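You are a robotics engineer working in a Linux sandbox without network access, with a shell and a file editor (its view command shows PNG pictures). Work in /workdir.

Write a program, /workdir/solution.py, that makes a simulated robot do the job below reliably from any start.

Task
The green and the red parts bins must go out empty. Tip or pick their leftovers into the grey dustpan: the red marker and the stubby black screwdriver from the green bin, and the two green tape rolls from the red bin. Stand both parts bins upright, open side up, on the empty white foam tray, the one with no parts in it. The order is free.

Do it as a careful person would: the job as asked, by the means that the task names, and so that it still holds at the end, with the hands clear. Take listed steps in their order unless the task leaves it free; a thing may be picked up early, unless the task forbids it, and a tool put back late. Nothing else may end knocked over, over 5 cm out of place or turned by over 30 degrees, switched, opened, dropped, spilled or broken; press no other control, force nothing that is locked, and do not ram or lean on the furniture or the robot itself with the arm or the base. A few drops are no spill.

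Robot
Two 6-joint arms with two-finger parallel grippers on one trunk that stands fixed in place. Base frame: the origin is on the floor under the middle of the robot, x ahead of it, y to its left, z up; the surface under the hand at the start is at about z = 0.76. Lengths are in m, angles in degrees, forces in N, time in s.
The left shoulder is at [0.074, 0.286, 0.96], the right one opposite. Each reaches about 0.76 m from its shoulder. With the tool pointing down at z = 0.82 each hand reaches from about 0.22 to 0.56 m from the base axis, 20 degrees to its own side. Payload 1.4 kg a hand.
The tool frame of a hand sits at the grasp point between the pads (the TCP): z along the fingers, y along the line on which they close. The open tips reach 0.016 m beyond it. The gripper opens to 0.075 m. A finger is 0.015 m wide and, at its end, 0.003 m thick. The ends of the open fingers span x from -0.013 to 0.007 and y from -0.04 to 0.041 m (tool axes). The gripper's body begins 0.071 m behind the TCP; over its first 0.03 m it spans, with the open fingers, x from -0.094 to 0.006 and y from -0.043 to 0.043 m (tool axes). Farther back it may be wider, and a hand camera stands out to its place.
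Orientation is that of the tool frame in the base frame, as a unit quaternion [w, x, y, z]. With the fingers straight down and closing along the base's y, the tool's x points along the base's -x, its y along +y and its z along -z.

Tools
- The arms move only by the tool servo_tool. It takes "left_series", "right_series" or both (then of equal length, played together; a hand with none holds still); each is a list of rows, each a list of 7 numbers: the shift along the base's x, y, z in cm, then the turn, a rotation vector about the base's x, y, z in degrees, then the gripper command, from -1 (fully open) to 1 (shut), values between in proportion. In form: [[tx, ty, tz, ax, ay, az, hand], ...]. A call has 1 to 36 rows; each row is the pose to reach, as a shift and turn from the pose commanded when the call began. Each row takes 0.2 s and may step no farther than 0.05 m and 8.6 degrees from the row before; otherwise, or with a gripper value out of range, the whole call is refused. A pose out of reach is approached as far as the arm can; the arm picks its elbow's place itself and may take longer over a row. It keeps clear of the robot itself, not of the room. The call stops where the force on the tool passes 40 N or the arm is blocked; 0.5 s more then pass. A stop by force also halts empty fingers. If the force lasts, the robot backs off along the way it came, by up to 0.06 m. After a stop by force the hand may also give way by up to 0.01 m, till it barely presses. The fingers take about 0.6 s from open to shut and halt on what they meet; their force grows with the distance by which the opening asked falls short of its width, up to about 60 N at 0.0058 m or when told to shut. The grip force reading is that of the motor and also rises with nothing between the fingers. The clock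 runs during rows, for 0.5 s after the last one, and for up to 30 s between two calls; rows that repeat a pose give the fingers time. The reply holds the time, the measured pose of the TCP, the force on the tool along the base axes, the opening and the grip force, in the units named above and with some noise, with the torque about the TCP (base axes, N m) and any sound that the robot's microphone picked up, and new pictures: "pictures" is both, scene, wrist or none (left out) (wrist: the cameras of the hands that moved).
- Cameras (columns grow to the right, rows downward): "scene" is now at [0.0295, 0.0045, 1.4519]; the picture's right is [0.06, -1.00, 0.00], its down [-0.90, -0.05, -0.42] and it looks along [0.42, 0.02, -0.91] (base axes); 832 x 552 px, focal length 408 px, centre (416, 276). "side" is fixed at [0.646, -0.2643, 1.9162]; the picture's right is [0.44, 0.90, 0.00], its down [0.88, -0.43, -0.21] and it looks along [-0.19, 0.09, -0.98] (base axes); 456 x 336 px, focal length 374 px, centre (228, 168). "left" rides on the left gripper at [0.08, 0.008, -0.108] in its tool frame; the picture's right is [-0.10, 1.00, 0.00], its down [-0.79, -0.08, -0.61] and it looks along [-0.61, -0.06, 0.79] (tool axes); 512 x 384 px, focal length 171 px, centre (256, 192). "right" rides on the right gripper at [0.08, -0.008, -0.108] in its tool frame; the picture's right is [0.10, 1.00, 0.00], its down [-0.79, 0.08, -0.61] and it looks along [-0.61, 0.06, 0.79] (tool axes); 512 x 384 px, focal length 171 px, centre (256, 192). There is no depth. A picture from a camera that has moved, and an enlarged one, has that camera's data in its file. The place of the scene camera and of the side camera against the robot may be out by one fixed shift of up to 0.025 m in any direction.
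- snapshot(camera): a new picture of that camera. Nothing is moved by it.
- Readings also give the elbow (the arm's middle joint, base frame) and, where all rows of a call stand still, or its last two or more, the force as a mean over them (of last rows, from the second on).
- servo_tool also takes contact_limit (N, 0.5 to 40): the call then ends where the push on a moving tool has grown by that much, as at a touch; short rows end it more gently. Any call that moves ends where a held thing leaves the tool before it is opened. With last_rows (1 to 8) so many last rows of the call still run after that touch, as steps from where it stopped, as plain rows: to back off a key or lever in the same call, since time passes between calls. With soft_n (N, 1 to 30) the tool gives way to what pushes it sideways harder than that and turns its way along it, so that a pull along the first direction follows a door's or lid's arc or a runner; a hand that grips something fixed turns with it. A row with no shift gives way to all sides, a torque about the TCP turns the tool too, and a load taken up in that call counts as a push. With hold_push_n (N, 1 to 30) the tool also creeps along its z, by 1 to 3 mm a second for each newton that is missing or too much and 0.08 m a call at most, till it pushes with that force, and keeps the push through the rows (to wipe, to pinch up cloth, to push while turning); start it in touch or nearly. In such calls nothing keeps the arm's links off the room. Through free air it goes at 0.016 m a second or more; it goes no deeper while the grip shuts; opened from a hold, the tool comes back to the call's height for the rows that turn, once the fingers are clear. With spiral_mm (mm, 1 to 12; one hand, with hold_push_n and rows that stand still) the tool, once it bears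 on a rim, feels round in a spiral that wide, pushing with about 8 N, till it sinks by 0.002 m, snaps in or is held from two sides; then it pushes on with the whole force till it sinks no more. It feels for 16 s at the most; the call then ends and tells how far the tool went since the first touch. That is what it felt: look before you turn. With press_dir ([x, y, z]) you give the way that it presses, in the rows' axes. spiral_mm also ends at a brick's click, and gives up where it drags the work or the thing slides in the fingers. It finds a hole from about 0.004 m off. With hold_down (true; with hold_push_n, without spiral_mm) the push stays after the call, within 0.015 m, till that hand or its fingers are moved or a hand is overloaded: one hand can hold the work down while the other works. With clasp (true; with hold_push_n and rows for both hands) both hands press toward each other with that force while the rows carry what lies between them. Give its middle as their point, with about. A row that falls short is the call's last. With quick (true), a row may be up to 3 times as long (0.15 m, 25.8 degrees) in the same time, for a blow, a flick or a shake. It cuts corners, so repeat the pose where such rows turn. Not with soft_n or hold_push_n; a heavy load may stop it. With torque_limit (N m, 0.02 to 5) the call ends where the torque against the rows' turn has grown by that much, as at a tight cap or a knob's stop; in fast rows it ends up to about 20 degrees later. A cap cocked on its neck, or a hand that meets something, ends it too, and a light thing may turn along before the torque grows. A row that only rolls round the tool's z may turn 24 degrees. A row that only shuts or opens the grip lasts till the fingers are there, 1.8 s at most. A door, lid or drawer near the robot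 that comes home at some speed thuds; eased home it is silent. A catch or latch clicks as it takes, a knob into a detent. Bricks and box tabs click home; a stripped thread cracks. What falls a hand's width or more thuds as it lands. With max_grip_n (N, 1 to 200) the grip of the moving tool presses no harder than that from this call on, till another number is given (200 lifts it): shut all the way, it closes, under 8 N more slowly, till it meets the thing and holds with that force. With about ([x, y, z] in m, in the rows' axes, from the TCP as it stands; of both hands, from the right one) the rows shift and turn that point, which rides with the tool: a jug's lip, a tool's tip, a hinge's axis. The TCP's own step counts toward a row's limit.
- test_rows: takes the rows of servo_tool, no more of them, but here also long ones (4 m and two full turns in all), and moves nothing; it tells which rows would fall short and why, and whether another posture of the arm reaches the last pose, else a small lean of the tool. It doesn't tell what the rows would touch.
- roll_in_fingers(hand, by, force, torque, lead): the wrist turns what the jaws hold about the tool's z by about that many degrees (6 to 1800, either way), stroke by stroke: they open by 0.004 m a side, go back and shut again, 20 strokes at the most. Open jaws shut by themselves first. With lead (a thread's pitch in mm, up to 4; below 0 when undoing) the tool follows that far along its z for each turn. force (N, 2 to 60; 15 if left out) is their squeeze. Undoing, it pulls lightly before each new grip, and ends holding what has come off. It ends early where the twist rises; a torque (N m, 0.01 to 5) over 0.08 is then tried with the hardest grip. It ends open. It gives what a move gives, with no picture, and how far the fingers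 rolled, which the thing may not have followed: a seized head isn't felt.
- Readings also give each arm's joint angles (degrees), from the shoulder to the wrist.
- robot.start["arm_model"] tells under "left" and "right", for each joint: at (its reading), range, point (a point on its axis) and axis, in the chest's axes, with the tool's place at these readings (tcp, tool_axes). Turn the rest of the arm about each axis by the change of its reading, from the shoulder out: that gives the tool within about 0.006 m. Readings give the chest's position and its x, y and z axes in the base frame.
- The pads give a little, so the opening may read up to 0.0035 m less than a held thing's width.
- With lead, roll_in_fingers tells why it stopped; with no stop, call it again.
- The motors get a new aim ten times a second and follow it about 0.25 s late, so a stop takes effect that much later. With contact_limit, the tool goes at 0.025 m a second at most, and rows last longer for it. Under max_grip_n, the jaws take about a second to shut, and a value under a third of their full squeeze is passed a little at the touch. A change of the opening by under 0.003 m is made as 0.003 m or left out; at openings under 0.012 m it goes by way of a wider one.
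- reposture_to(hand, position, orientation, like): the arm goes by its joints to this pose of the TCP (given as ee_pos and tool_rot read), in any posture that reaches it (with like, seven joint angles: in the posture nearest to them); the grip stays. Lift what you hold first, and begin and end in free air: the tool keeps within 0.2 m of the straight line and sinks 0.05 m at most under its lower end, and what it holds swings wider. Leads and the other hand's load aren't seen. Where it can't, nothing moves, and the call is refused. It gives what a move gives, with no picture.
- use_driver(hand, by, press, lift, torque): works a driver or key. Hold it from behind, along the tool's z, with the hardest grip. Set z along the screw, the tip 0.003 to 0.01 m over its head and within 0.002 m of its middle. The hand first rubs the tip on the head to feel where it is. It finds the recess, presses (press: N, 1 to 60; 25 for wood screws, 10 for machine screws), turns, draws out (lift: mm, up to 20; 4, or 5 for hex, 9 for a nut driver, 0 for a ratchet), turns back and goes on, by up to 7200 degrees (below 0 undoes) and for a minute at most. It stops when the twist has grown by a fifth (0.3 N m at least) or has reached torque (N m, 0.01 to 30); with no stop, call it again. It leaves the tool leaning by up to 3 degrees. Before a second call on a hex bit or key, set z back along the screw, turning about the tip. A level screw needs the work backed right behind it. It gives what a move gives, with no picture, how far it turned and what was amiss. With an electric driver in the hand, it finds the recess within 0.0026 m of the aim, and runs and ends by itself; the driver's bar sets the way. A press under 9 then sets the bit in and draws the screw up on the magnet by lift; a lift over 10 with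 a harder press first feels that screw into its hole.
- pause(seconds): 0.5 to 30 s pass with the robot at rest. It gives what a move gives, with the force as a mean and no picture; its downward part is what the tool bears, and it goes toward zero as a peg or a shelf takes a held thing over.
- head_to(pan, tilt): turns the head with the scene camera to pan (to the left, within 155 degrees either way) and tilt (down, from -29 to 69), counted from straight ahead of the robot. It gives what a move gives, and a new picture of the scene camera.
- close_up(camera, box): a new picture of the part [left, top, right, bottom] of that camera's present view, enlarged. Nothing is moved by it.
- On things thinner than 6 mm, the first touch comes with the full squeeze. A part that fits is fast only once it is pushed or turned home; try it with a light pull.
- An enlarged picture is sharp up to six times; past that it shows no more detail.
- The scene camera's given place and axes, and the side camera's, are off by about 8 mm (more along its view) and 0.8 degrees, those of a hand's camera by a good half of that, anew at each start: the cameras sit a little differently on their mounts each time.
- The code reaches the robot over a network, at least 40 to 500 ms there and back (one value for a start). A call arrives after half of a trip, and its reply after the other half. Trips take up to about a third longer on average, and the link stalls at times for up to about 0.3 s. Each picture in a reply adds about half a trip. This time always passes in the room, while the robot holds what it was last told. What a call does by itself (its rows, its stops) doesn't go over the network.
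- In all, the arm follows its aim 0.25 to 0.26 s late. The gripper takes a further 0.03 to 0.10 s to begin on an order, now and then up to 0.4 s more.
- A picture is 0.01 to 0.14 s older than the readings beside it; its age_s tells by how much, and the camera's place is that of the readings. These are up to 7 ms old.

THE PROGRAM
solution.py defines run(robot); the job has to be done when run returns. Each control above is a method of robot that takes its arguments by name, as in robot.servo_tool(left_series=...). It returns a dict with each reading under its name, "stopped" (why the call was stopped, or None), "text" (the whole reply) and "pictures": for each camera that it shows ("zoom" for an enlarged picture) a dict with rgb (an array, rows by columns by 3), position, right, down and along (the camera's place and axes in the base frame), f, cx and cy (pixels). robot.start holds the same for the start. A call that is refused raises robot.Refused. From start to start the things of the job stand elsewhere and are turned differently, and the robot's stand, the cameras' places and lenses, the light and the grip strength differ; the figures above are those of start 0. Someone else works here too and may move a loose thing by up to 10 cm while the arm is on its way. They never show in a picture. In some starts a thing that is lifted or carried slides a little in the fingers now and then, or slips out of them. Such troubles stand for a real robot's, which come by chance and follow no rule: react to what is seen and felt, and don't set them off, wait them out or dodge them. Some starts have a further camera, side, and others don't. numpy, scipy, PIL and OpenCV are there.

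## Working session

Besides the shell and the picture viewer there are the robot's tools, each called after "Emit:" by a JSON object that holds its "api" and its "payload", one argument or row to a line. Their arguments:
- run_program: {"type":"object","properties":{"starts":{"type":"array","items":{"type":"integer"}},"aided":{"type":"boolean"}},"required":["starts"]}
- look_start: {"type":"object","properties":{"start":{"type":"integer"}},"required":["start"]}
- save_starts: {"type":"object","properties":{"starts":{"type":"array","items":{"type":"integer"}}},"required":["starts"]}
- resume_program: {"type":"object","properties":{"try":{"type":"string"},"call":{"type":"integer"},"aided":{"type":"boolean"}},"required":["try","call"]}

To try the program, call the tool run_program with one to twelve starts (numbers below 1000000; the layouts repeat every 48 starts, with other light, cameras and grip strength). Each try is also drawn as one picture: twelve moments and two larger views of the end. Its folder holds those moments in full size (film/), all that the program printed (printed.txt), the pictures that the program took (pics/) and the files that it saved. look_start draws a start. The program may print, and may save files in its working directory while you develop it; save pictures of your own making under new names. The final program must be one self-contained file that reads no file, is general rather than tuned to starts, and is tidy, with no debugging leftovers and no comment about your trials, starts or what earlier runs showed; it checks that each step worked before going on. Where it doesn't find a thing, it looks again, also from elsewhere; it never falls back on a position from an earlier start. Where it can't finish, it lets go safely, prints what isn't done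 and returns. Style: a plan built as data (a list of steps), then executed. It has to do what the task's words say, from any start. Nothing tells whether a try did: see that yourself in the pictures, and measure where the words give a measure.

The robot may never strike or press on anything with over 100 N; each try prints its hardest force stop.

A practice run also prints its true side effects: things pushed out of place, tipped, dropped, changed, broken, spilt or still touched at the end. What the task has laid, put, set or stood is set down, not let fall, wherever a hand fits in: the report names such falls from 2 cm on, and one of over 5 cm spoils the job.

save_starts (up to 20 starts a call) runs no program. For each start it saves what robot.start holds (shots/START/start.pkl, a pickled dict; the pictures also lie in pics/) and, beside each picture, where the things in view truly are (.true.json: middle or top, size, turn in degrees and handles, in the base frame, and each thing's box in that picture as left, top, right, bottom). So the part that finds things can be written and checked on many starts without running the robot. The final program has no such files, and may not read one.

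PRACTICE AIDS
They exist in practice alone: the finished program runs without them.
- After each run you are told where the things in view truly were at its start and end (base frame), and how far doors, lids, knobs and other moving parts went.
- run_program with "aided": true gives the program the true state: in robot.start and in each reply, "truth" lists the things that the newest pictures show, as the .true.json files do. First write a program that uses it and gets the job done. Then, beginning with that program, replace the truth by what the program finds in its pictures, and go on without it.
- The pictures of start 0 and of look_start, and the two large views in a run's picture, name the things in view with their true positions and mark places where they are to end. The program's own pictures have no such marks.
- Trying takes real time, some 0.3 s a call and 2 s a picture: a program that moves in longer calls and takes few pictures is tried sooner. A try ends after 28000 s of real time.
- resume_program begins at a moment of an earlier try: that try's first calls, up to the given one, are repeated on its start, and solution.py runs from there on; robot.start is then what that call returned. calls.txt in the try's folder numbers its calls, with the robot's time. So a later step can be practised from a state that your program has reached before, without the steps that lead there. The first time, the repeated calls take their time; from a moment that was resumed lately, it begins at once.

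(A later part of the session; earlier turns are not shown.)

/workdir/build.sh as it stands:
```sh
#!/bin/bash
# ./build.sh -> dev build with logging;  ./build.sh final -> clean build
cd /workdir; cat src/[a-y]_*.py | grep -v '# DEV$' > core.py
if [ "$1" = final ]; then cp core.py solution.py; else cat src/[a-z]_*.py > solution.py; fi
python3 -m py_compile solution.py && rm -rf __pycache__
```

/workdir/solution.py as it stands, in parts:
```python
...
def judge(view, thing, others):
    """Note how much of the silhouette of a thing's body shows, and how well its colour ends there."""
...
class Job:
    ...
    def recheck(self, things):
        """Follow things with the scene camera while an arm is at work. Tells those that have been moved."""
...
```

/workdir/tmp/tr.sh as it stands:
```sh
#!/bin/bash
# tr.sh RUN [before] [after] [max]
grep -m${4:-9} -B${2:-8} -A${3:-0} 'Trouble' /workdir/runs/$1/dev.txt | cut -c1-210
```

Emit:
{"api": "run_program", "payload": {
  "starts": [0,8,15,16],
  "aided": true
}}

```text
start 0: the program ran to its end; ended at 566 s after 249 calls; force stops 0; side effects: none; picture: runs/019_start0/film.png
truly, at the start (base frame, m): stubby screwdriver middle [0.43, -0.153, 0.78], turned 90.0 degrees; dustpan middle [0.382, 0.262, 0.792], turned 0.0 degrees; marker pen middle [0.345, -0.153, 0.773], turned -180.0 degrees; insulating tape middle [0.35, 0.017, 0.773], turned -88.0 degrees; insulating tape middle [0.45, 0.021, 0.773], turned -88.0 degrees; green parts bin middle [0.365, -0.153, 0.822], turned 90.0 degrees; side base tray top [0.46, -0.47, 0.78], turned -90.0 degrees; red reject bin middle [0.4, 0.019, 0.822], turned -88.0 degrees; side base tray middle [0.46, -0.47, 0.774], turned -90.0 degrees
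truly, at the end (base frame, m): stubby screwdriver middle [0.414, 0.234, 0.78], turned -14.0 degrees; dustpan middle [0.382, 0.262, 0.792], turned 0.0 degrees; marker pen middle [0.433, 0.202, 0.773], turned -179.0 degrees; insulating tape middle [0.458, 0.266, 0.774], turned -139.0 degrees; insulating tape middle [0.411, 0.32, 0.773], turned -74.0 degrees; green parts bin middle [0.458, -0.382, 0.842], turned 90.0 degrees; side base tray top [0.46, -0.47, 0.779], turned -90.0 degrees; red reject bin middle [0.424, -0.548, 0.842], turned -89.0 degrees; side base tray middle [0.46, -0.47, 0.774], turned -90.0 degrees; tester's power switch middle [0.63, 0.55, 0.81], turned to -12.0 degrees (shut -12.0, open 12.0); green test button middle [0.63, 0.59, 0.812], slid to -0.0 (shut 0.0, open 0.003); power supply plug middle [0.68, 0.402, 0.805], turned -90.0 degrees; speaker tester middle [0.65, 0.61, 0.79], turned -90.0 degrees
truly, parts that move: tester's power switch turns from -12 (shut) to 12 (open) degrees: -12 at the start, -12 to -12 on the way, -12 at the end; green test button slides from 0 (shut) to 3 (open) mm: -0 at the start, -0 to -0 on the way, -0 at the end; bench scale tare button slides from 0 (shut) to 2 (open) mm: -0 at the start, -0 to -0 on the way, -0 at the end; screwdriver trigger turns from 0 (shut) to 5 (open) degrees: -0 at the start, -0 to -0 on the way, -0 at the end; screwdriver bit turns from 0 (shut) to 360 (open) degrees: -0 at the start, -0 to -0 on the way, -0 at the end
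[4] CHAOS ('push', 'tape', 1, 0.05)
[77] Trouble: the right arm stopped: stopped in row 10 (right hand): the held thing left the tool; the commanded pose is now
[85] Trouble: the things are not where they were
[145] CHAOS ('push', 'marker', 1, 0.066)
[249] All done.
[249] END pics 70 cpu 62

start 8: the program ran to its end; ended at 947 s after 387 calls; force stops 0; side effects: none; picture: runs/019_start8/film.png
truly, at the start (base frame, m): stubby screwdriver middle [0.445, -0.17, 0.78], turned -90.0 degrees; dustpan middle [0.482, 0.262, 0.792], turned 0.0 degrees; marker pen middle [0.53, -0.17, 0.773], turned 0.0 degrees; insulating tape middle [0.514, 0.032, 0.773], turned -91.0 degrees; insulating tape middle [0.614, 0.03, 0.773], turned -91.0 degrees; green parts bin middle [0.51, -0.17, 0.822], turned -90.0 degrees; side base tray top [0.56, -0.47, 0.78], turned -90.0 degrees; red reject bin middle [0.564, 0.031, 0.822], turned -91.0 degrees; side base tray middle [0.56, -0.47, 0.774], turned -90.0 degrees
truly, at the end (base frame, m): stubby screwdriver middle [0.547, 0.181, 0.773], turned -163.0 degrees; dustpan middle [0.483, 0.263, 0.792], turned 0.0 degrees; marker pen middle [0.536, 0.229, 0.773], turned 1.0 degrees; insulating tape middle [0.498, 0.313, 0.773], turned 179.0 degrees; insulating tape middle [0.559, 0.285, 0.794], turned -6.0 degrees; green parts bin middle [0.562, -0.382, 0.842], turned -90.0 degrees; side base tray top [0.56, -0.47, 0.779], turned -90.0 degrees; red reject bin middle [0.526, -0.551, 0.842], turned -90.0 degrees; side base tray middle [0.56, -0.47, 0.774], turned -90.0 degrees
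truly, parts that move: tester's power switch turns from -12 (shut) to 12 (open) degrees: -12 at the start, -12 to -12 on the way, -12 at the end; green test button slides from 0 (shut) to 3 (open) mm: -0 at the start, -0 to -0 on the way, -0 at the end; bench scale tare button slides from 0 (shut) to 2 (open) mm: -0 at the start, -0 to -0 on the way, -0 at the end; screwdriver bit turns from 0 (shut) to 360 (open) degrees: -0 at the start, -0 to -0 on the way, -0 at the end; screwdriver trigger turns from 0 (shut) to 5 (open) degrees: -0 at the start, -0 to -0 on the way, -0 at the end
[17] Trouble: the left arm stopped: stopped in row 6 (left hand): the held thing left the tool; the commanded pose is now th
[31] Trouble: the fingers missed the tape
[75] CHAOS ('drop', 'tape', 0.35)
[78] Trouble: (chaos) the held thing left the tool
[123] Trouble: the hand has no room to take the tape
[128] Trouble: the hand has no room to take the tape
[133] Trouble: the hand has no room to take the tape
[138] Trouble: the hand has no room to take the tape
[143] Trouble: the hand has no room to take the tape
[218] Trouble: the left arm stopped: stopped in row 7 (left hand): the held thing left the tool; the commanded pose is now th
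[268] CHAOS ('drop', 'screwdriver', 0.55)
[271] Trouble: (chaos) the held thing left the tool
[383] The tape shows nowhere else, so it counts as lying where it was laid in the dustpan.
[387] All done.
[387] END pics 110 cpu 102

start 15: the program ran to its end; ended at 522 s after 233 calls; force stops 0; side effects: none; picture: runs/019_start15/film.png
truly, at the start (base frame, m): stubby screwdriver middle [0.395, -0.07, 0.78], turned -90.0 degrees; dustpan middle [0.433, 0.362, 0.792], turned 0.0 degrees; marker pen middle [0.48, -0.07, 0.773], turned 0.0 degrees; insulating tape middle [0.589, 0.117, 0.773], turned 92.0 degrees; insulating tape middle [0.489, 0.115, 0.773], turned 92.0 degrees; green parts bin middle [0.46, -0.07, 0.822], turned -90.0 degrees; side base tray top [0.51, -0.37, 0.78], turned -90.0 degrees; red reject bin middle [0.539, 0.116, 0.822], turned 92.0 degrees; side base tray middle [0.51, -0.37, 0.774], turned -90.0 degrees
truly, at the end (base frame, m): stubby screwdriver middle [0.475, 0.281, 0.78], turned -2.0 degrees; dustpan middle [0.433, 0.362, 0.792], turned 0.0 degrees; marker pen middle [0.485, 0.314, 0.772], turned -8.0 degrees; insulating tape middle [0.464, 0.42, 0.773], turned 104.0 degrees; insulating tape middle [0.51, 0.365, 0.774], turned 40.0 degrees; green parts bin middle [0.483, -0.28, 0.842], turned -89.0 degrees; side base tray top [0.51, -0.37, 0.779], turned -90.0 degrees; red reject bin middle [0.501, -0.448, 0.842], turned 89.0 degrees; side base tray middle [0.51, -0.37, 0.774], turned -90.0 degrees
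truly, parts that move: tester's power switch turns from -12 (shut) to 12 (open) degrees: -12 at the start, -12 to -12 on the way, -12 at the end; green test button slides from 0 (shut) to 3 (open) mm: -0 at the start, -0 to -0 on the way, -0 at the end; bench scale tare button slides from 0 (shut) to 2 (open) mm: -0 at the start, -0 to -0 on the way, -0 at the end; screwdriver bit turns from 0 (shut) to 360 (open) degrees: -0 at the start, -0 to -0 on the way, -0 at the end; screwdriver trigger turns from 0 (shut) to 5 (open) degrees: -0 at the start, -0 to -0 on the way, -0 at the end
[38] CHAOS ('pan', 'tape', (0.04, -0.05), 0)
[93] CHAOS ('tray', 'red bin', (0.03, -0.06), 0)
[133] CHAOS ('pan', 'marker', (-0.05, 0.06), 12)
[233] All done.
[233] END pics 65 cpu 44

start 16: the program ran to its end; ended at 523 s after 259 calls; force stops 0; side effects: none; picture: runs/019_start16/film.png
truly, at the start (base frame, m): stubby screwdriver middle [0.418, -0.115, 0.78], turned -91.0 degrees; dustpan middle [0.432, 0.312, 0.792], turned 0.0 degrees; marker pen middle [0.503, -0.118, 0.773], turned -1.0 degrees; insulating tape middle [0.41, 0.07, 0.773], turned -90.0 degrees; insulating tape middle [0.51, 0.07, 0.773], turned -90.0 degrees; green parts bin middle [0.483, -0.117, 0.822], turned -91.0 degrees; side base tray top [0.51, -0.42, 0.78], turned -90.0 degrees; red reject bin middle [0.46, 0.07, 0.822], turned -90.0 degrees; side base tray middle [0.51, -0.42, 0.774], turned -90.0 degrees
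truly, at the end (base frame, m): stubby screwdriver middle [0.469, 0.235, 0.78], turned -14.0 degrees; dustpan middle [0.432, 0.312, 0.792], turned 0.0 degrees; marker pen middle [0.481, 0.266, 0.772], turned -29.0 degrees; insulating tape middle [0.452, 0.365, 0.773], turned -91.0 degrees; insulating tape middle [0.514, 0.319, 0.774], turned -139.0 degrees; green parts bin middle [0.468, -0.338, 0.842], turned -89.0 degrees; side base tray top [0.51, -0.421, 0.779], turned -90.0 degrees; red reject bin middle [0.473, -0.503, 0.842], turned -90.0 degrees; side base tray middle [0.51, -0.421, 0.774], turned -90.0 degrees; tester's power switch middle [0.68, 0.6, 0.81], turned to -12.0 degrees (shut -12.0, open 12.0); green test button middle [0.68, 0.64, 0.812], slid to -0.0 (shut 0.0, open 0.003)
truly, parts that move: tester's power switch turns from -12 (shut) to 12 (open) degrees: -12 at the start, -12 to -12 on the way, -12 at the end; green test button slides from 0 (shut) to 3 (open) mm: -0 at the start, -0 to -0 on the way, -0 at the end; bench scale tare button slides from 0 (shut) to 2 (open) mm: -0 at the start, -0 to -0 on the way, -0 at the end; screwdriver bit turns from 0 (shut) to 360 (open) degrees: -0 at the start, -0 to -0 on the way, -0 at the end; screwdriver trigger turns from 0 (shut) to 5 (open) degrees: -0 at the start, -0 to -0 on the way, -0 at the end
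[61] CHAOS ('fall', 'red bin', 0.04)
[65] Trouble: (chaos) the held thing left the tool
[223] CHAOS ('falltray', 'green bin')
[225] Trouble: (chaos) the held thing left the tool
[259] All done.
[259] END pics 72 cpu 48
```

```bash
cd /workdir && tmp/tr.sh 019_start0 9 3 2; echo ------; grep -v -E 'settle|survey' runs/019_start8/dev.txt | cut -c1-200 | sed -n '5,45p'
```

```text
   carry red bin 2.1 right [ 0.04  -0.073  0.103] 0.03 [-0.028 -0.09   0.02 ] 180 tilt 35
  [71] look red 0.99/107 gre 0.98/38 dus 0.93/149 d [-9.1 -0.3  3.1] [ 1.8 -2.5 -0.9]
   settle [ 0.0006 -0.0013  0.0005] 0.4
  [73] look red 1.00/107 gre 0.99/37 dus 0.92/142 d [ 0.1  0.6 -0.4] [-0.1 -0.1  0.1]
   settle [ 0.0006 -0.0002 -0.    ] 0.6
   lower None [ 0.0002  0.0002 -0.0023] [-2.2, -2.2, 0.3]
   recheck red bin 0.0 0.0 0
   width 0.0028
  [77] !! [] stopped in row 10 (right hand): the held thing left the tool; the commanded pose is now the measured one
Trouble: the right arm stopped: stopped in row 10 (right hand): the held thing left the tool; the commanded pose is now the measured one
  [80] survey tra 0.98/114 red 0.80/93 gre 0.82/100 dus 0.95/90 | tra 0.460,-0.474,0 red 0.364,0.038,179 gre 0.361,-0.159,1 dus 0.373,0.256,0 edge 0.264
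  [81]   dus/ta 0.030,0.057,0 s0.94 | dus/ta 0.079,0.004,0 s0.94 | gre/ma -0.013,-0.001,179 s0.90 | gre/sc 0.065,0.000,95 s0.89 |
Next: the red bin onto the tray
   carry red bin 1.7 right [0.    0.073 0.103] 0.03 [-0.028 -0.09   0.02 ] 180 tilt 35
  [84] look tra 0.00/16 red 0.49/87 gre 0.75/96 dus 0.00/20 d [-3.2  7.3  3.1] [-0.4  0.6 -0.1]
   recheck tray -0.0 0.002 0
   recheck red bin 0.86 0.078 1
   recheck green bin -0.01 0.005 8
   recheck dustpan 0.86 0.001 0
Trouble: the things are not where they were
  [88] survey tra 0.98/114 red 0.91/86 gre 0.76/98 dus 0.86/126 | tra 0.460,-0.474,0 red 0.440,0.022,179 gre 0.361,-0.159,2 dus 0.374,0.255,0 edge 0.264
  [89]   dus/ta 0.030,0.058,0 s0.94 | dus/ta 0.078,0.004,0 s0.94 | gre/ma -0.014,-0.001,178 s0.90 | gre/sc 0.065,0.000,95 s0.91 |
Next: the red bin onto the tray
------
  [4]   red/ta 0.050,-0.001,0 s0.98 | red/ta -0.050,-0.001,0 s0.96 | gre/ma -0.020,0.000,180 s0.98 | gre/sc 0.068,0.006,80 s0.71 |
Next: a tape roll into the dustpan
  [7] look tra 0.00/1 red 0.83/150 gre 1.00/47 dus 0.98/41 d [ 2.2  5.4 -4.5] [ 3.5  2.  -2.3]
  [7]   red/ta 0.051,-0.000,0 s0.98 | red/ta -0.046,0.000,0 s0.81 |
   pick tape 0.9 0.075 0
  [11] look tra 0.00/7 red 0.93/138 gre 0.99/52 dus 0.98/41 d [-0.1  0.3  0.1] [-0.3 -0.4 -0.1]
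  [11]   red/ta 0.051,0.000,0 s0.98 | red/ta -0.047,0.000,0 s0.84 |
   pick tape 0.9 0.075 0
   lower None [ 0.0006 -0.0009  0.0029] [-1.3, 0.7, 0.5]
  [13] look red 0.81/273 gre 0.00/21 dus 0.91/57 d [-0.3 -0.1  0.8] [ 0.6 -0.4  1.2]
   close [] 0.08
   lower None [ 0.0003 -0.0012  0.0015] [1.9, -1.3, 3.1]
   width 0.0613
  [17] !! [] stopped in row 6 (left hand): the held thing left the tool; the commanded pose is now the measured one
Trouble: the left arm stopped: stopped in row 6 (left hand): the held thing left the tool; the commanded pose is now the measured one
  [22]   red/ta -0.050,-0.001,0 s0.96 | red/ta 0.051,-0.002,0 s0.98 | gre/ma -0.020,0.000,180 s0.98 | gre/sc 0.067,0.006,82 s0.70 |
Next: a tape roll into the dustpan
  [25] look tra 0.00/7 red 0.90/141 gre 0.99/52 dus 0.98/40 d [ 0.7  0.6 -0.5] [-0.6  0.4 -1.1]
  [25]   red/ta 0.051,-0.001,0 s0.98 | red/ta -0.047,0.000,0 s0.84 |
   pick tape 1.0 0.075 0
   lower None [-0.0004 -0.0008  0.0003] [-0.3, 0.7, 2.0]
  [27] look red 0.81/274 gre 0.00/21 dus 0.90/60 d [-0.4  0.4  0.8] [ 0.5 -0.4  1.2]
   close [] 0.0
   lower None [-0.0001  0.0004  0.0002] [-0.2, 0.0, 0.6]
   width 0.0
Trouble: the fingers missed the tape
  [35]   red/ta 0.014,0.026,0 s0.93 | red/ta -0.050,-0.001,0 s0.93 | gre/ma -0.021,0.001,180 s0.98 | gre/sc 0.067,0.006,80 s0.71 |
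Next: a tape roll into the dustpan
   carry red bin 0.2 left [ 0.    -0.073  0.095] 0.03 [0.11 0.03 0.  ] 165 tilt 30
  [37] look red 0.97/122 gre 0.00/25 dus 0.88/74 d [ 3.1 -3.8 -4.5] [-0.8  1.  -0.6]
  [42] look red 0.96/94 gre 0.00/24 dus 0.96/81 d [0.4 1.1 1.5] [-0.2  0.3 -0.3]
   lower None [0.0001 0.001  0.0044] [-0.1, -0.4, 1.3]
   lower None [-0.0015 -0.0011  0.0007] [-4.9, 2.6, -0.1]
   recheck red bin 0.98 0.006 1
   width 0.0029
  [53] watch tra 0.98/183 red 0.77/136 gre 0.86/146 dus 0.00/27 d [ 4.1 -3.2  0. ] [0.  0.  1.8]
  [57] watch tra 0.98/179 red 0.82/102 gre 0.88/145 d [ 2.7 -0.7  0. ] [-0.  -0.  -0.9]
   lower None [ 0.0023 -0.0001  0.0005] [4.3, -0.7, 6.2]
  [64]   red/ta -0.050,-0.001,0 s0.95 | red/ta 0.013,0.026,0 s0.93 | gre/ma -0.021,0.000,180 s0.98 | gre/sc 0.068,0.006,79 s0.70 |
Next: a tape roll into the dustpan
  [66] look tra 0.00/19 red 0.99/107 gre 1.00/32 dus 1.00/31 d [-6.   2.6  1.2] [ 1.3 -1.4  0. ]
```

View /workdir/runs/019_start8/film.png

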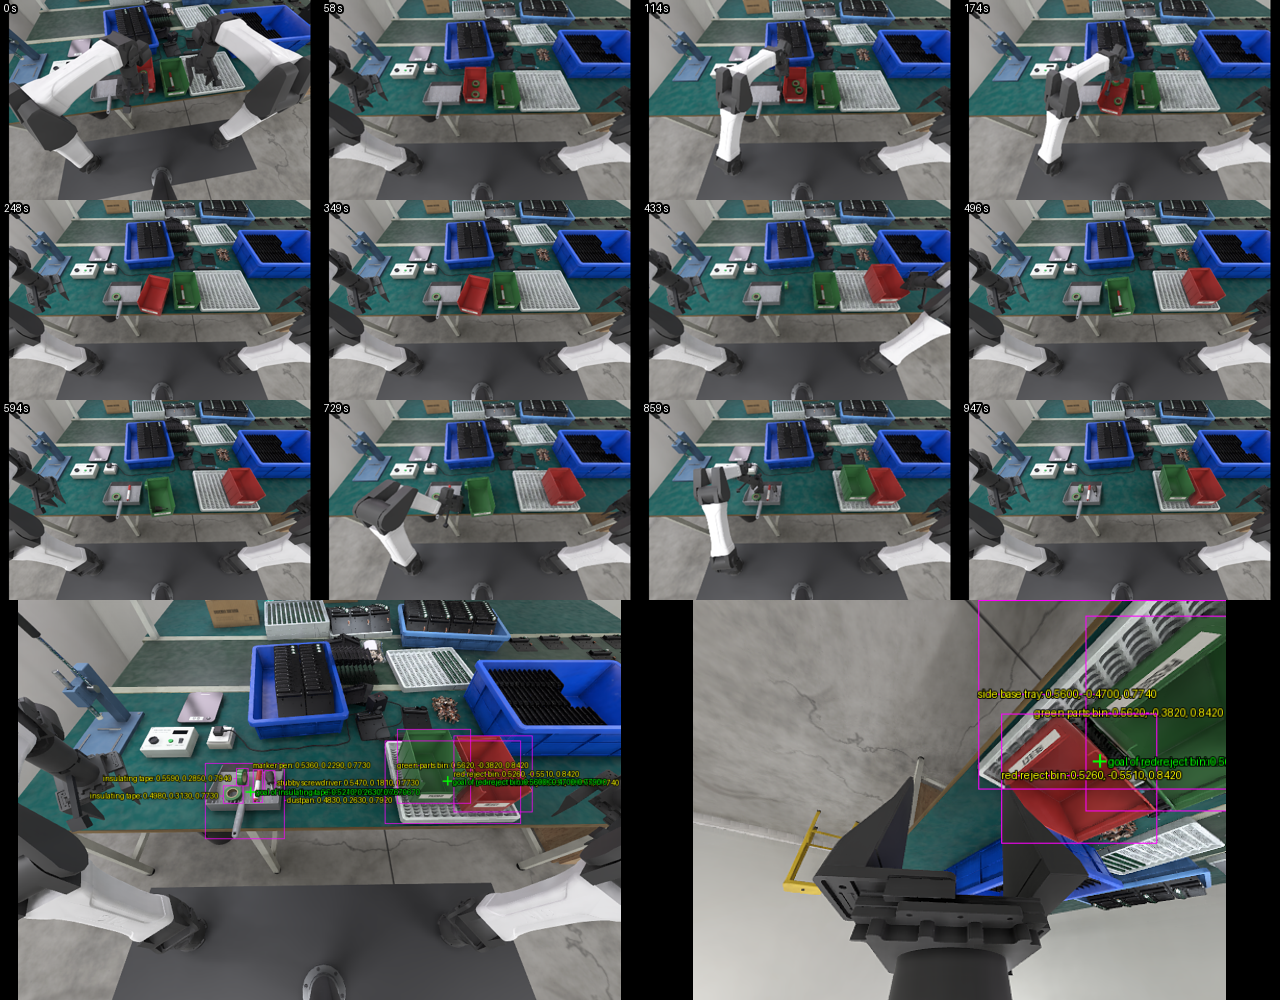

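```bash
cd /workdir && ./build.sh && grep -c chaos solution.py
```

```text
0
```

Emit:
{"api": "run_program", "payload": {
  "starts": [48,49,50,51,52,53,54,55,56,57,58,59]
}}

```text
start 48: the program ran to its end; ended at 461 s after 230 calls; force stops 0; side effects: none; picture: runs/020_start48/film.png
truly, at the start (base frame, m): stubby screwdriver middle [0.43, -0.153, 0.78], turned 90.0 degrees; dustpan middle [0.382, 0.262, 0.792], turned 0.0 degrees; marker pen middle [0.345, -0.153, 0.773], turned -180.0 degrees; insulating tape middle [0.35, 0.017, 0.773], turned -88.0 degrees; insulating tape middle [0.45, 0.021, 0.773], turned -88.0 degrees; green parts bin middle [0.365, -0.153, 0.822], turned 90.0 degrees; side base tray top [0.46, -0.47, 0.78], turned -90.0 degrees; red reject bin middle [0.4, 0.019, 0.822], turned -88.0 degrees; side base tray middle [0.46, -0.47, 0.774], turned -90.0 degrees
truly, at the end (base frame, m): stubby screwdriver middle [0.462, 0.18, 0.781], turned 5.0 degrees; dustpan middle [0.382, 0.262, 0.792], turned 0.0 degrees; marker pen middle [0.43, 0.218, 0.773], turned -180.0 degrees; insulating tape middle [0.403, 0.315, 0.773], turned -85.0 degrees; insulating tape middle [0.46, 0.269, 0.774], turned -135.0 degrees; green parts bin middle [0.458, -0.382, 0.842], turned 90.0 degrees; side base tray top [0.46, -0.47, 0.779], turned -90.0 degrees; red reject bin middle [0.449, -0.554, 0.842], turned -89.0 degrees; side base tray middle [0.46, -0.47, 0.774], turned -90.0 degrees; tester's power switch middle [0.63, 0.55, 0.81], turned to -12.0 degrees (shut -12.0, open 12.0); green test button middle [0.63, 0.59, 0.812], slid to -0.0 (shut 0.0, open 0.003); power supply plug middle [0.68, 0.402, 0.805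], turned -90.0 degrees; speaker tester middle [0.65, 0.61, 0.79], turned -90.0 degrees
truly, parts that move: tester's power switch turns from -12 (shut) to 12 (open) degrees: -12 at the start, -12 to -12 on the way, -12 at the end; green test button slides from 0 (shut) to 3 (open) mm: -0 at the start, -0 to -0 on the way, -0 at the end; screwdriver trigger turns from 0 (shut) to 5 (open) degrees: -0 at the start, -0 to -0 on the way, -0 at the end; screwdriver bit turns from 0 (shut) to 360 (open) degrees: -0 at the start, -0 to -0 on the way, -0 at the end
[230] All done.
[230] END pics 63 cpu 36

start 49: the program ran to its end; ended at 593 s after 271 calls; force stops 0; side effects: none; picture: runs/020_start49/film.png
truly, at the start (base frame, m): stubby screwdriver middle [0.543, -0.1, 0.78], turned 91.0 degrees; dustpan middle [0.482, 0.312, 0.792], turned 0.0 degrees; marker pen middle [0.458, -0.102, 0.773], turned -179.0 degrees; insulating tape middle [0.46, 0.07, 0.773], turned -90.0 degrees; insulating tape middle [0.56, 0.07, 0.773], turned -90.0 degrees; green parts bin middle [0.478, -0.101, 0.822], turned 91.0 degrees; side base tray top [0.56, -0.42, 0.78], turned -90.0 degrees; red reject bin middle [0.51, 0.07, 0.822], turned -90.0 degrees; side base tray middle [0.56, -0.42, 0.774], turned -90.0 degrees
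truly, at the end (base frame, m): stubby screwdriver middle [0.531, 0.23, 0.78], turned -8.0 degrees; dustpan middle [0.483, 0.312, 0.792], turned 0.0 degrees; marker pen middle [0.535, 0.282, 0.772], turned 174.0 degrees; insulating tape middle [0.505, 0.364, 0.773], turned -89.0 degrees; insulating tape middle [0.562, 0.318, 0.774], turned -135.0 degrees; green parts bin middle [0.552, -0.323, 0.842], turned 90.0 degrees; side base tray top [0.56, -0.42, 0.779], turned -90.0 degrees; red reject bin middle [0.528, -0.504, 0.842], turned -90.0 degrees; side base tray middle [0.56, -0.42, 0.774], turned -90.0 degrees
truly, parts that move: tester's power switch turns from -12 (shut) to 12 (open) degrees: -12 at the start, -12 to -12 on the way, -12 at the end; green test button slides from 0 (shut) to 3 (open) mm: -0 at the start, -0 to -0 on the way, -0 at the end; bench scale tare button slides from 0 (shut) to 2 (open) mm: -0 at the start, -0 to -0 on the way, -0 at the end; screwdriver bit turns from 0 (shut) to 360 (open) degrees: -0 at the start, -0 to -0 on the way, -0 at the end; screwdriver trigger turns from 0 (shut) to 5 (open) degrees: -0 at the start, -0 to -0 on the way, -0 at the end
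[271] All done.
[271] END pics 70 cpu 46

start 50: the program ran to its end; ended at 407 s after 198 calls; force stops 0; side effects: none; picture: runs/020_start50/film.png
truly, at the start (base frame, m): stubby screwdriver middle [0.431, -0.112, 0.78], turned -84.0 degrees; dustpan middle [0.482, 0.312, 0.792], turned 0.0 degrees; marker pen middle [0.516, -0.103, 0.773], turned 6.0 degrees; insulating tape middle [0.46, 0.07, 0.773], turned -90.0 degrees; insulating tape middle [0.56, 0.07, 0.773], turned -90.0 degrees; green parts bin middle [0.496, -0.105, 0.822], turned -84.0 degrees; side base tray top [0.56, -0.42, 0.78], turned -90.0 degrees; red reject bin middle [0.51, 0.07, 0.822], turned -90.0 degrees; side base tray middle [0.56, -0.42, 0.774], turned -90.0 degrees
truly, at the end (base frame, m): stubby screwdriver middle [0.522, 0.234, 0.78], turned -3.0 degrees; dustpan middle [0.483, 0.312, 0.792], turned 0.0 degrees; marker pen middle [0.533, 0.266, 0.772], turned 0.0 degrees; insulating tape middle [0.504, 0.363, 0.773], turned -90.0 degrees; insulating tape middle [0.561, 0.318, 0.774], turned -136.0 degrees; green parts bin middle [0.558, -0.337, 0.842], turned -90.0 degrees; side base tray top [0.56, -0.42, 0.779], turned -90.0 degrees; red reject bin middle [0.527, -0.505, 0.842], turned -90.0 degrees; side base tray middle [0.56, -0.42, 0.774], turned -90.0 degrees
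truly, parts that move: tester's power switch turns from -12 (shut) to 12 (open) degrees: -12 at the start, -12 to -12 on the way, -12 at the end; green test button slides from 0 (shut) to 3 (open) mm: -0 at the start, -0 to -0 on the way, -0 at the end; bench scale tare button slides from 0 (shut) to 2 (open) mm: -0 at the start, -0 to -0 on the way, -0 at the end; screwdriver trigger turns from 0 (shut) to 5 (open) degrees: -0 at the start, -0 to -0 on the way, -0 at the end; screwdriver bit turns from 0 (shut) to 360 (open) degrees: -0 at the start, -0 to -0 on the way, -0 at the end
[198] All done.
[198] END pics 54 cpu 31

start 51: the program ran to its end; ended at 642 s after 273 calls; force stops 0; side effects: none; picture: runs/020_start51/film.png
truly, at the start (base frame, m): stubby screwdriver middle [0.445, -0.12, 0.78], turned -90.0 degrees; dustpan middle [0.482, 0.312, 0.792], turned 0.0 degrees; marker pen middle [0.53, -0.12, 0.773], turned 0.0 degrees; insulating tape middle [0.542, 0.096, 0.773], turned 89.0 degrees; insulating tape middle [0.442, 0.097, 0.773], turned 89.0 degrees; green parts bin middle [0.51, -0.12, 0.822], turned -90.0 degrees; side base tray top [0.56, -0.42, 0.78], turned -90.0 degrees; red reject bin middle [0.492, 0.097, 0.822], turned 89.0 degrees; side base tray middle [0.56, -0.42, 0.774], turned -90.0 degrees
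truly, at the end (base frame, m): stubby screwdriver middle [0.519, 0.233, 0.78], turned 3.0 degrees; dustpan middle [0.483, 0.312, 0.792], turned 0.0 degrees; marker pen middle [0.542, 0.272, 0.773], turned -1.0 degrees; insulating tape middle [0.498, 0.366, 0.773], turned 92.0 degrees; insulating tape middle [0.563, 0.334, 0.774], turned 63.0 degrees; green parts bin middle [0.557, -0.326, 0.842], turned -90.0 degrees; side base tray top [0.56, -0.42, 0.779], turned -90.0 degrees; red reject bin middle [0.549, -0.494, 0.842], turned 90.0 degrees; side base tray middle [0.56, -0.42, 0.774], turned -90.0 degrees
truly, parts that move: tester's power switch turns from -12 (shut) to 12 (open) degrees: -12 at the start, -12 to -12 on the way, -12 at the end; green test button slides from 0 (shut) to 3 (open) mm: -0 at the start, -0 to -0 on the way, -0 at the end; bench scale tare button slides from 0 (shut) to 2 (open) mm: -0 at the start, -0 to -0 on the way, -0 at the end; screwdriver bit turns from 0 (shut) to 360 (open) degrees: -0 at the start, -0 to -0 on the way, -0 at the end; screwdriver trigger turns from 0 (shut) to 5 (open) degrees: -0 at the start, -0 to -0 on the way, -0 at the end
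[17] Trouble: the fingers missed the tape
[273] All done.
[273] END pics 70 cpu 44

start 52: the program ran to its end; ended at 442 s after 211 calls; force stops 0; side effects: none; picture: runs/020_start52/film.png
truly, at the start (base frame, m): stubby screwdriver middle [0.395, -0.12, 0.78], turned -90.0 degrees; dustpan middle [0.432, 0.312, 0.792], turned 0.0 degrees; marker pen middle [0.48, -0.12, 0.773], turned 0.0 degrees; insulating tape middle [0.559, 0.077, 0.773], turned 91.0 degrees; insulating tape middle [0.459, 0.076, 0.773], turned 91.0 degrees; green parts bin middle [0.46, -0.12, 0.822], turned -90.0 degrees; side base tray top [0.51, -0.42, 0.78], turned -90.0 degrees; red reject bin middle [0.509, 0.077, 0.822], turned 91.0 degrees; side base tray middle [0.51, -0.42, 0.774], turned -90.0 degrees
truly, at the end (base frame, m): stubby screwdriver middle [0.471, 0.233, 0.78], turned 7.0 degrees; dustpan middle [0.433, 0.312, 0.792], turned 0.0 degrees; marker pen middle [0.486, 0.272, 0.773], turned -1.0 degrees; insulating tape middle [0.46, 0.364, 0.773], turned 106.0 degrees; insulating tape middle [0.511, 0.314, 0.774], turned 44.0 degrees; green parts bin middle [0.482, -0.338, 0.842], turned -90.0 degrees; side base tray top [0.51, -0.42, 0.779], turned -90.0 degrees; red reject bin middle [0.5, -0.504, 0.842], turned 91.0 degrees; side base tray middle [0.51, -0.42, 0.774], turned -90.0 degrees; tester's power switch middle [0.68, 0.6, 0.81], turned to -12.0 degrees (shut -12.0, open 12.0); green test button middle [0.68, 0.64, 0.812], slid to -0.0 (shut 0.0, open 0.003)
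truly, parts that move: tester's power switch turns from -12 (shut) to 12 (open) degrees: -12 at the start, -12 to -12 on the way, -12 at the end; green test button slides from 0 (shut) to 3 (open) mm: -0 at the start, -0 to -0 on the way, -0 at the end; bench scale tare button slides from 0 (shut) to 2 (open) mm: -0 at the start, -0 to -0 on the way, -0 at the end; screwdriver bit turns from 0 (shut) to 360 (open) degrees: -0 at the start, -0 to -0 on the way, -0 at the end; screwdriver trigger turns from 0 (shut) to 5 (open) degrees: -0 at the start, -0 to -0 on the way, -0 at the end
[211] All done.
[211] END pics 60 cpu 34

start 53: the program ran to its end; ended at 475 s after 252 calls; force stops 0; side effects: none; picture: runs/020_start53/film.png
truly, at the start (base frame, m): stubby screwdriver middle [0.505, -0.158, 0.78], turned 82.0 degrees; dustpan middle [0.432, 0.262, 0.792], turned 0.0 degrees; marker pen middle [0.421, -0.146, 0.773], turned 172.0 degrees; insulating tape middle [0.466, 0.043, 0.773], turned -94.0 degrees; insulating tape middle [0.566, 0.036, 0.773], turned -94.0 degrees; green parts bin middle [0.441, -0.149, 0.822], turned 82.0 degrees; side base tray top [0.51, -0.47, 0.78], turned -90.0 degrees; red reject bin middle [0.516, 0.04, 0.822], turned -94.0 degrees; side base tray middle [0.51, -0.47, 0.774], turned -90.0 degrees
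truly, at the end (base frame, m): stubby screwdriver middle [0.472, 0.174, 0.78], turned 1.0 degrees; dustpan middle [0.432, 0.262, 0.792], turned 0.0 degrees; marker pen middle [0.481, 0.221, 0.773], turned -179.0 degrees; insulating tape middle [0.455, 0.319, 0.773], turned -90.0 degrees; insulating tape middle [0.511, 0.273, 0.774], turned -135.0 degrees; green parts bin middle [0.511, -0.391, 0.842], turned 90.0 degrees; side base tray top [0.51, -0.47, 0.779], turned -90.0 degrees; red reject bin middle [0.475, -0.563, 0.842], turned -90.0 degrees; side base tray middle [0.51, -0.47, 0.774], turned -90.0 degrees; tester's power switch middle [0.68, 0.55, 0.81], turned to -12.0 degrees (shut -12.0, open 12.0); green test button middle [0.68, 0.59, 0.812], slid to -0.0 (shut 0.0, open 0.003)
truly, parts that move: tester's power switch turns from -12 (shut) to 12 (open) degrees: -12 at the start, -12 to -12 on the way, -12 at the end; green test button slides from 0 (shut) to 3 (open) mm: -0 at the start, -0 to -0 on the way, -0 at the end; bench scale tare button slides from 0 (shut) to 2 (open) mm: -0 at the start, -0 to -0 on the way, -0 at the end; screwdriver bit turns from 0 (shut) to 360 (open) degrees: -0 at the start, -0 to -0 on the way, -0 at the end; screwdriver trigger turns from 0 (shut) to 5 (open) degrees: -0 at the start, -0 to -0 on the way, -0 at the end
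[252] All done.
[252] END pics 66 cpu 36

start 54: the program ran to its end; ended at 481 s after 239 calls; force stops 0; side effects: none; picture: runs/020_start54/film.png
truly, at the start (base frame, m): stubby screwdriver middle [0.445, -0.07, 0.78], turned -90.0 degrees; dustpan middle [0.483, 0.362, 0.792], turned 0.0 degrees; marker pen middle [0.53, -0.07, 0.773], turned 0.0 degrees; insulating tape middle [0.467, 0.103, 0.773], turned -81.0 degrees; insulating tape middle [0.565, 0.118, 0.773], turned -81.0 degrees; green parts bin middle [0.51, -0.07, 0.822], turned -90.0 degrees; side base tray top [0.56, -0.37, 0.78], turned -90.0 degrees; red reject bin middle [0.516, 0.111, 0.822], turned -81.0 degrees
truly, at the end (base frame, m): stubby screwdriver middle [0.517, 0.284, 0.78], turned -2.0 degrees; dustpan middle [0.483, 0.362, 0.792], turned 0.0 degrees; marker pen middle [0.542, 0.311, 0.773], turned -4.0 degrees; insulating tape middle [0.563, 0.358, 0.774], turned -10.0 degrees; insulating tape middle [0.518, 0.431, 0.773], turned 13.0 degrees; green parts bin middle [0.556, -0.283, 0.842], turned -90.0 degrees; side base tray top [0.56, -0.37, 0.779], turned -90.0 degrees; red reject bin middle [0.554, -0.46, 0.842], turned -91.0 degrees
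truly, parts that move: tester's power switch turns from -12 (shut) to 12 (open) degrees: -12 at the start, -12 to -12 on the way, -12 at the end; green test button slides from 0 (shut) to 3 (open) mm: -0 at the start, -0 to -0 on the way, -0 at the end; bench scale tare button slides from 0 (shut) to 2 (open) mm: -0 at the start, -0 to -0 on the way, -0 at the end; screwdriver bit turns from 0 (shut) to 360 (open) degrees: -0 at the start, -0 to -0 on the way, -0 at the end; screwdriver trigger turns from 0 (shut) to 5 (open) degrees: -0 at the start, -0 to -0 on the way, -0 at the end
[21] Trouble: the fingers missed the tape
[239] All done.
[239] END pics 64 cpu 33

start 55: the program ran to its end; ended at 469 s after 237 calls; force stops 0; side effects: none; picture: runs/020_start55/film.png
truly, at the start (base frame, m): stubby screwdriver middle [0.398, -0.113, 0.78], turned -95.0 degrees; dustpan middle [0.432, 0.312, 0.792], turned 0.0 degrees; marker pen middle [0.483, -0.12, 0.773], turned -5.0 degrees; insulating tape middle [0.41, 0.07, 0.773], turned -90.0 degrees; insulating tape middle [0.51, 0.07, 0.773], turned -90.0 degrees; green parts bin middle [0.463, -0.118, 0.822], turned -95.0 degrees; side base tray top [0.51, -0.42, 0.78], turned -90.0 degrees; red reject bin middle [0.46, 0.07, 0.822], turned -90.0 degrees; side base tray middle [0.51, -0.42, 0.774], turned -90.0 degrees
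truly, at the end (base frame, m): stubby screwdriver middle [0.463, 0.23, 0.78], turned -16.0 degrees; dustpan middle [0.433, 0.312, 0.792], turned 0.0 degrees; marker pen middle [0.481, 0.263, 0.773], turned -30.0 degrees; insulating tape middle [0.452, 0.364, 0.773], turned -90.0 degrees; insulating tape middle [0.513, 0.319, 0.774], turned -140.0 degrees; green parts bin middle [0.508, -0.338, 0.842], turned -90.0 degrees; side base tray top [0.51, -0.42, 0.779], turned -90.0 degrees; red reject bin middle [0.491, -0.516, 0.842], turned -90.0 degrees; side base tray middle [0.51, -0.42, 0.774], turned -90.0 degrees; tester's power switch middle [0.68, 0.6, 0.81], turned to -12.0 degrees (shut -12.0, open 12.0)
truly, parts that move: tester's power switch turns from -12 (shut) to 12 (open) degrees: -12 at the start, -12 to -12 on the way, -12 at the end; green test button slides from 0 (shut) to 3 (open) mm: -0 at the start, -0 to -0 on the way, -0 at the end; bench scale tare button slides from 0 (shut) to 2 (open) mm: -0 at the start, -0 to -0 on the way, -0 at the end; screwdriver bit turns from 0 (shut) to 360 (open) degrees: -0 at the start, -0 to -0 on the way, -0 at the end; screwdriver trigger turns from 0 (shut) to 5 (open) degrees: -0 at the start, -0 to -0 on the way, -0 at the end
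[67] Trouble: the red bin has slid in the fingers
[237] All done.
[237] END pics 66 cpu 35

start 56: the program ran to its end; ended at 759 s after 309 calls; force stops 0; side effects: none; picture: runs/020_start56/film.png
truly, at the start (base frame, m): stubby screwdriver middle [0.445, -0.17, 0.78], turned -90.0 degrees; dustpan middle [0.482, 0.262, 0.792], turned 0.0 degrees; marker pen middle [0.53, -0.17, 0.773], turned 0.0 degrees; insulating tape middle [0.514, 0.032, 0.773], turned -91.0 degrees; insulating tape middle [0.614, 0.03, 0.773], turned -91.0 degrees; green parts bin middle [0.51, -0.17, 0.822], turned -90.0 degrees; side base tray top [0.56, -0.47, 0.78], turned -90.0 degrees; red reject bin middle [0.564, 0.031, 0.822], turned -91.0 degrees; side base tray middle [0.56, -0.47, 0.774], turned -90.0 degrees
truly, at the end (base frame, m): stubby screwdriver middle [0.502, 0.177, 0.78], turned -1.0 degrees; dustpan middle [0.482, 0.262, 0.792], turned 0.0 degrees; marker pen middle [0.538, 0.206, 0.772], turned -14.0 degrees; insulating tape middle [0.501, 0.315, 0.773], turned -104.0 degrees; insulating tape middle [0.557, 0.268, 0.774], turned -136.0 degrees; green parts bin middle [0.562, -0.382, 0.842], turned -91.0 degrees; side base tray top [0.56, -0.47, 0.779], turned -90.0 degrees; red reject bin middle [0.525, -0.552, 0.842], turned -90.0 degrees; side base tray middle [0.56, -0.47, 0.774], turned -90.0 degrees
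truly, parts that move: tester's power switch turns from -12 (shut) to 12 (open) degrees: -12 at the start, -12 to -12 on the way, -12 at the end; green test button slides from 0 (shut) to 3 (open) mm: -0 at the start, -0 to -0 on the way, -0 at the end; bench scale tare button slides from 0 (shut) to 2 (open) mm: -0 at the start, -0 to -0 on the way, -0 at the end; screwdriver bit turns from 0 (shut) to 360 (open) degrees: -0 at the start, -0 to -0 on the way, -0 at the end; screwdriver trigger turns from 0 (shut) to 5 (open) degrees: -0 at the start, -0 to -0 on the way, -0 at the end
[23] Trouble: the fingers missed the tape
[309] All done.
[309] END pics 87 cpu 53

start 57: the program ran to its end; ended at 478 s after 221 calls; force stops 0; side effects: none; picture: runs/020_start57/film.png
truly, at the start (base frame, m): stubby screwdriver middle [0.495, -0.18, 0.78], turned 85.0 degrees; dustpan middle [0.382, 0.262, 0.792], turned 0.0 degrees; marker pen middle [0.41, -0.172, 0.773], turned 175.0 degrees; insulating tape middle [0.478, 0.025, 0.773], turned 82.0 degrees; insulating tape middle [0.378, 0.039, 0.773], turned 82.0 degrees; green parts bin middle [0.43, -0.174, 0.822], turned 85.0 degrees; side base tray top [0.46, -0.47, 0.78], turned -90.0 degrees; red reject bin middle [0.428, 0.032, 0.822], turned 82.0 degrees; side base tray middle [0.46, -0.47, 0.774], turned -90.0 degrees
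truly, at the end (base frame, m): stubby screwdriver middle [0.409, 0.225, 0.786], turned -56.0 degrees; dustpan middle [0.382, 0.262, 0.792], turned 0.0 degrees; marker pen middle [0.428, 0.204, 0.773], turned -179.0 degrees; insulating tape middle [0.413, 0.315, 0.773], turned 100.0 degrees; insulating tape middle [0.461, 0.258, 0.774], turned 45.0 degrees; green parts bin middle [0.461, -0.378, 0.842], turned 90.0 degrees; side base tray top [0.46, -0.47, 0.779], turned -90.0 degrees; red reject bin middle [0.421, -0.545, 0.842], turned 91.0 degrees; side base tray middle [0.46, -0.47, 0.774], turned -90.0 degrees; tester's power switch middle [0.63, 0.55, 0.81], turned to -12.0 degrees (shut -12.0, open 12.0); green test button middle [0.63, 0.59, 0.812], slid to -0.0 (shut 0.0, open 0.003); power supply plug middle [0.68, 0.402, 0.805], turned -90.0 degrees; speaker tester middle [0.65, 0.61, 0.79], turned -90.0 degrees
truly, parts that move: tester's power switch turns from -12 (shut) to 12 (open) degrees: -12 at the start, -12 to -12 on the way, -12 at the end; green test button slides from 0 (shut) to 3 (open) mm: -0 at the start, -0 to -0 on the way, -0 at the end; bench scale tare button slides from 0 (shut) to 2 (open) mm: -0 at the start, -0 to -0 on the way, -0 at the end; screwdriver bit turns from 0 (shut) to 360 (open) degrees: -0 at the start, -0 to -0 on the way, -0 at the end; screwdriver trigger turns from 0 (shut) to 5 (open) degrees: -0 at the start, -0 to -0 on the way, -0 at the end
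[158] Trouble: the fingers missed the screwdriver
[221] All done.
[221] END pics 60 cpu 37

start 58: the program ran to its end; ended at 441 s after 227 calls; force stops 0; side effects: none; picture: runs/020_start58/film.png
truly, at the start (base frame, m): stubby screwdriver middle [0.483, -0.157, 0.78], turned -90.0 degrees; dustpan middle [0.482, 0.262, 0.792], turned 0.0 degrees; marker pen middle [0.568, -0.157, 0.773], turned 0.0 degrees; insulating tape middle [0.46, 0.02, 0.773], turned -90.0 degrees; insulating tape middle [0.56, 0.02, 0.773], turned -90.0 degrees; green parts bin middle [0.548, -0.157, 0.822], turned -90.0 degrees; side base tray top [0.56, -0.47, 0.78], turned -90.0 degrees; red reject bin middle [0.51, 0.02, 0.822], turned -90.0 degrees; side base tray middle [0.56, -0.47, 0.774], turned -90.0 degrees
truly, at the end (base frame, m): stubby screwdriver middle [0.525, 0.189, 0.78], turned 0.0 degrees; dustpan middle [0.482, 0.262, 0.792], turned 0.0 degrees; marker pen middle [0.537, 0.223, 0.772], turned -2.0 degrees; insulating tape middle [0.503, 0.314, 0.773], turned -91.0 degrees; insulating tape middle [0.562, 0.268, 0.774], turned -135.0 degrees; green parts bin middle [0.565, -0.386, 0.842], turned -90.0 degrees; side base tray top [0.56, -0.47, 0.779], turned -90.0 degrees; red reject bin middle [0.528, -0.554, 0.842], turned -90.0 degrees; side base tray middle [0.56, -0.47, 0.774], turned -90.0 degrees
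truly, parts that move: tester's power switch turns from -12 (shut) to 12 (open) degrees: -12 at the start, -12 to -12 on the way, -12 at the end; green test button slides from 0 (shut) to 3 (open) mm: -0 at the start, -0 to -0 on the way, -0 at the end; bench scale tare button slides from 0 (shut) to 2 (open) mm: -0 at the start, -0 to -0 on the way, -0 at the end; screwdriver trigger turns from 0 (shut) to 5 (open) degrees: -0 at the start, -0 to -0 on the way, -0 at the end; screwdriver bit turns from 0 (shut) to 360 (open) degrees: -0 at the start, -0 to -0 on the way, -0 at the end
[227] All done.
[227] END pics 60 cpu 37

start 59: the program ran to its end; ended at 430 s after 202 calls; force stops 0; side effects: none; picture: runs/020_start59/film.png
truly, at the start (base frame, m): stubby screwdriver middle [0.345, -0.12, 0.78], turned -90.0 degrees; dustpan middle [0.382, 0.312, 0.792], turned 0.0 degrees; marker pen middle [0.43, -0.12, 0.773], turned 0.0 degrees; insulating tape middle [0.369, 0.089, 0.773], turned -104.0 degrees; insulating tape middle [0.466, 0.065, 0.773], turned -104.0 degrees; green parts bin middle [0.41, -0.12, 0.822], turned -90.0 degrees; side base tray top [0.46, -0.42, 0.78], turned -90.0 degrees; red reject bin middle [0.417, 0.077, 0.822], turned -104.0 degrees; side base tray middle [0.46, -0.42, 0.774], turned -90.0 degrees
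truly, at the end (base frame, m): stubby screwdriver middle [0.425, 0.236, 0.78], turned 0.0 degrees; dustpan middle [0.383, 0.312, 0.792], turned 0.0 degrees; marker pen middle [0.43, 0.286, 0.773], turned -1.0 degrees; insulating tape middle [0.401, 0.363, 0.773], turned -90.0 degrees; insulating tape middle [0.458, 0.325, 0.774], turned -120.0 degrees; green parts bin middle [0.427, -0.334, 0.842], turned -89.0 degrees; side base tray top [0.46, -0.42, 0.779], turned -90.0 degrees; red reject bin middle [0.428, -0.509, 0.842], turned -90.0 degrees; side base tray middle [0.46, -0.42, 0.774], turned -90.0 degrees; tester's power switch middle [0.63, 0.6, 0.81], turned to -12.0 degrees (shut -12.0, open 12.0); green test button middle [0.63, 0.64, 0.812], slid to -0.0 (shut 0.0, open 0.003); power supply plug middle [0.68, 0.452, 0.805], turned -90.0 degrees; speaker tester middle [0.65, 0.66, 0.79], turned -90.0 degrees
truly, parts that move: tester's power switch turns from -12 (shut) to 12 (open) degrees: -12 at the start, -12 to -12 on the way, -12 at the end; green test button slides from 0 (shut) to 3 (open) mm: -0 at the start, -0 to -0 on the way, -0 at the end; bench scale tare button slides from 0 (shut) to 2 (open) mm: -0 at the start, -0 to -0 on the way, -0 at the end; screwdriver bit turns from 0 (shut) to 360 (open) degrees: -0 at the start, -0 to -0 on the way, -0 at the end; screwdriver trigger turns from 0 (shut) to 5 (open) degrees: -0 at the start, -0 to -0 on the way, -0 at the end
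[18] Trouble: the fingers missed the tape
[202] All done.
[202] END pics 59 cpu 32
```

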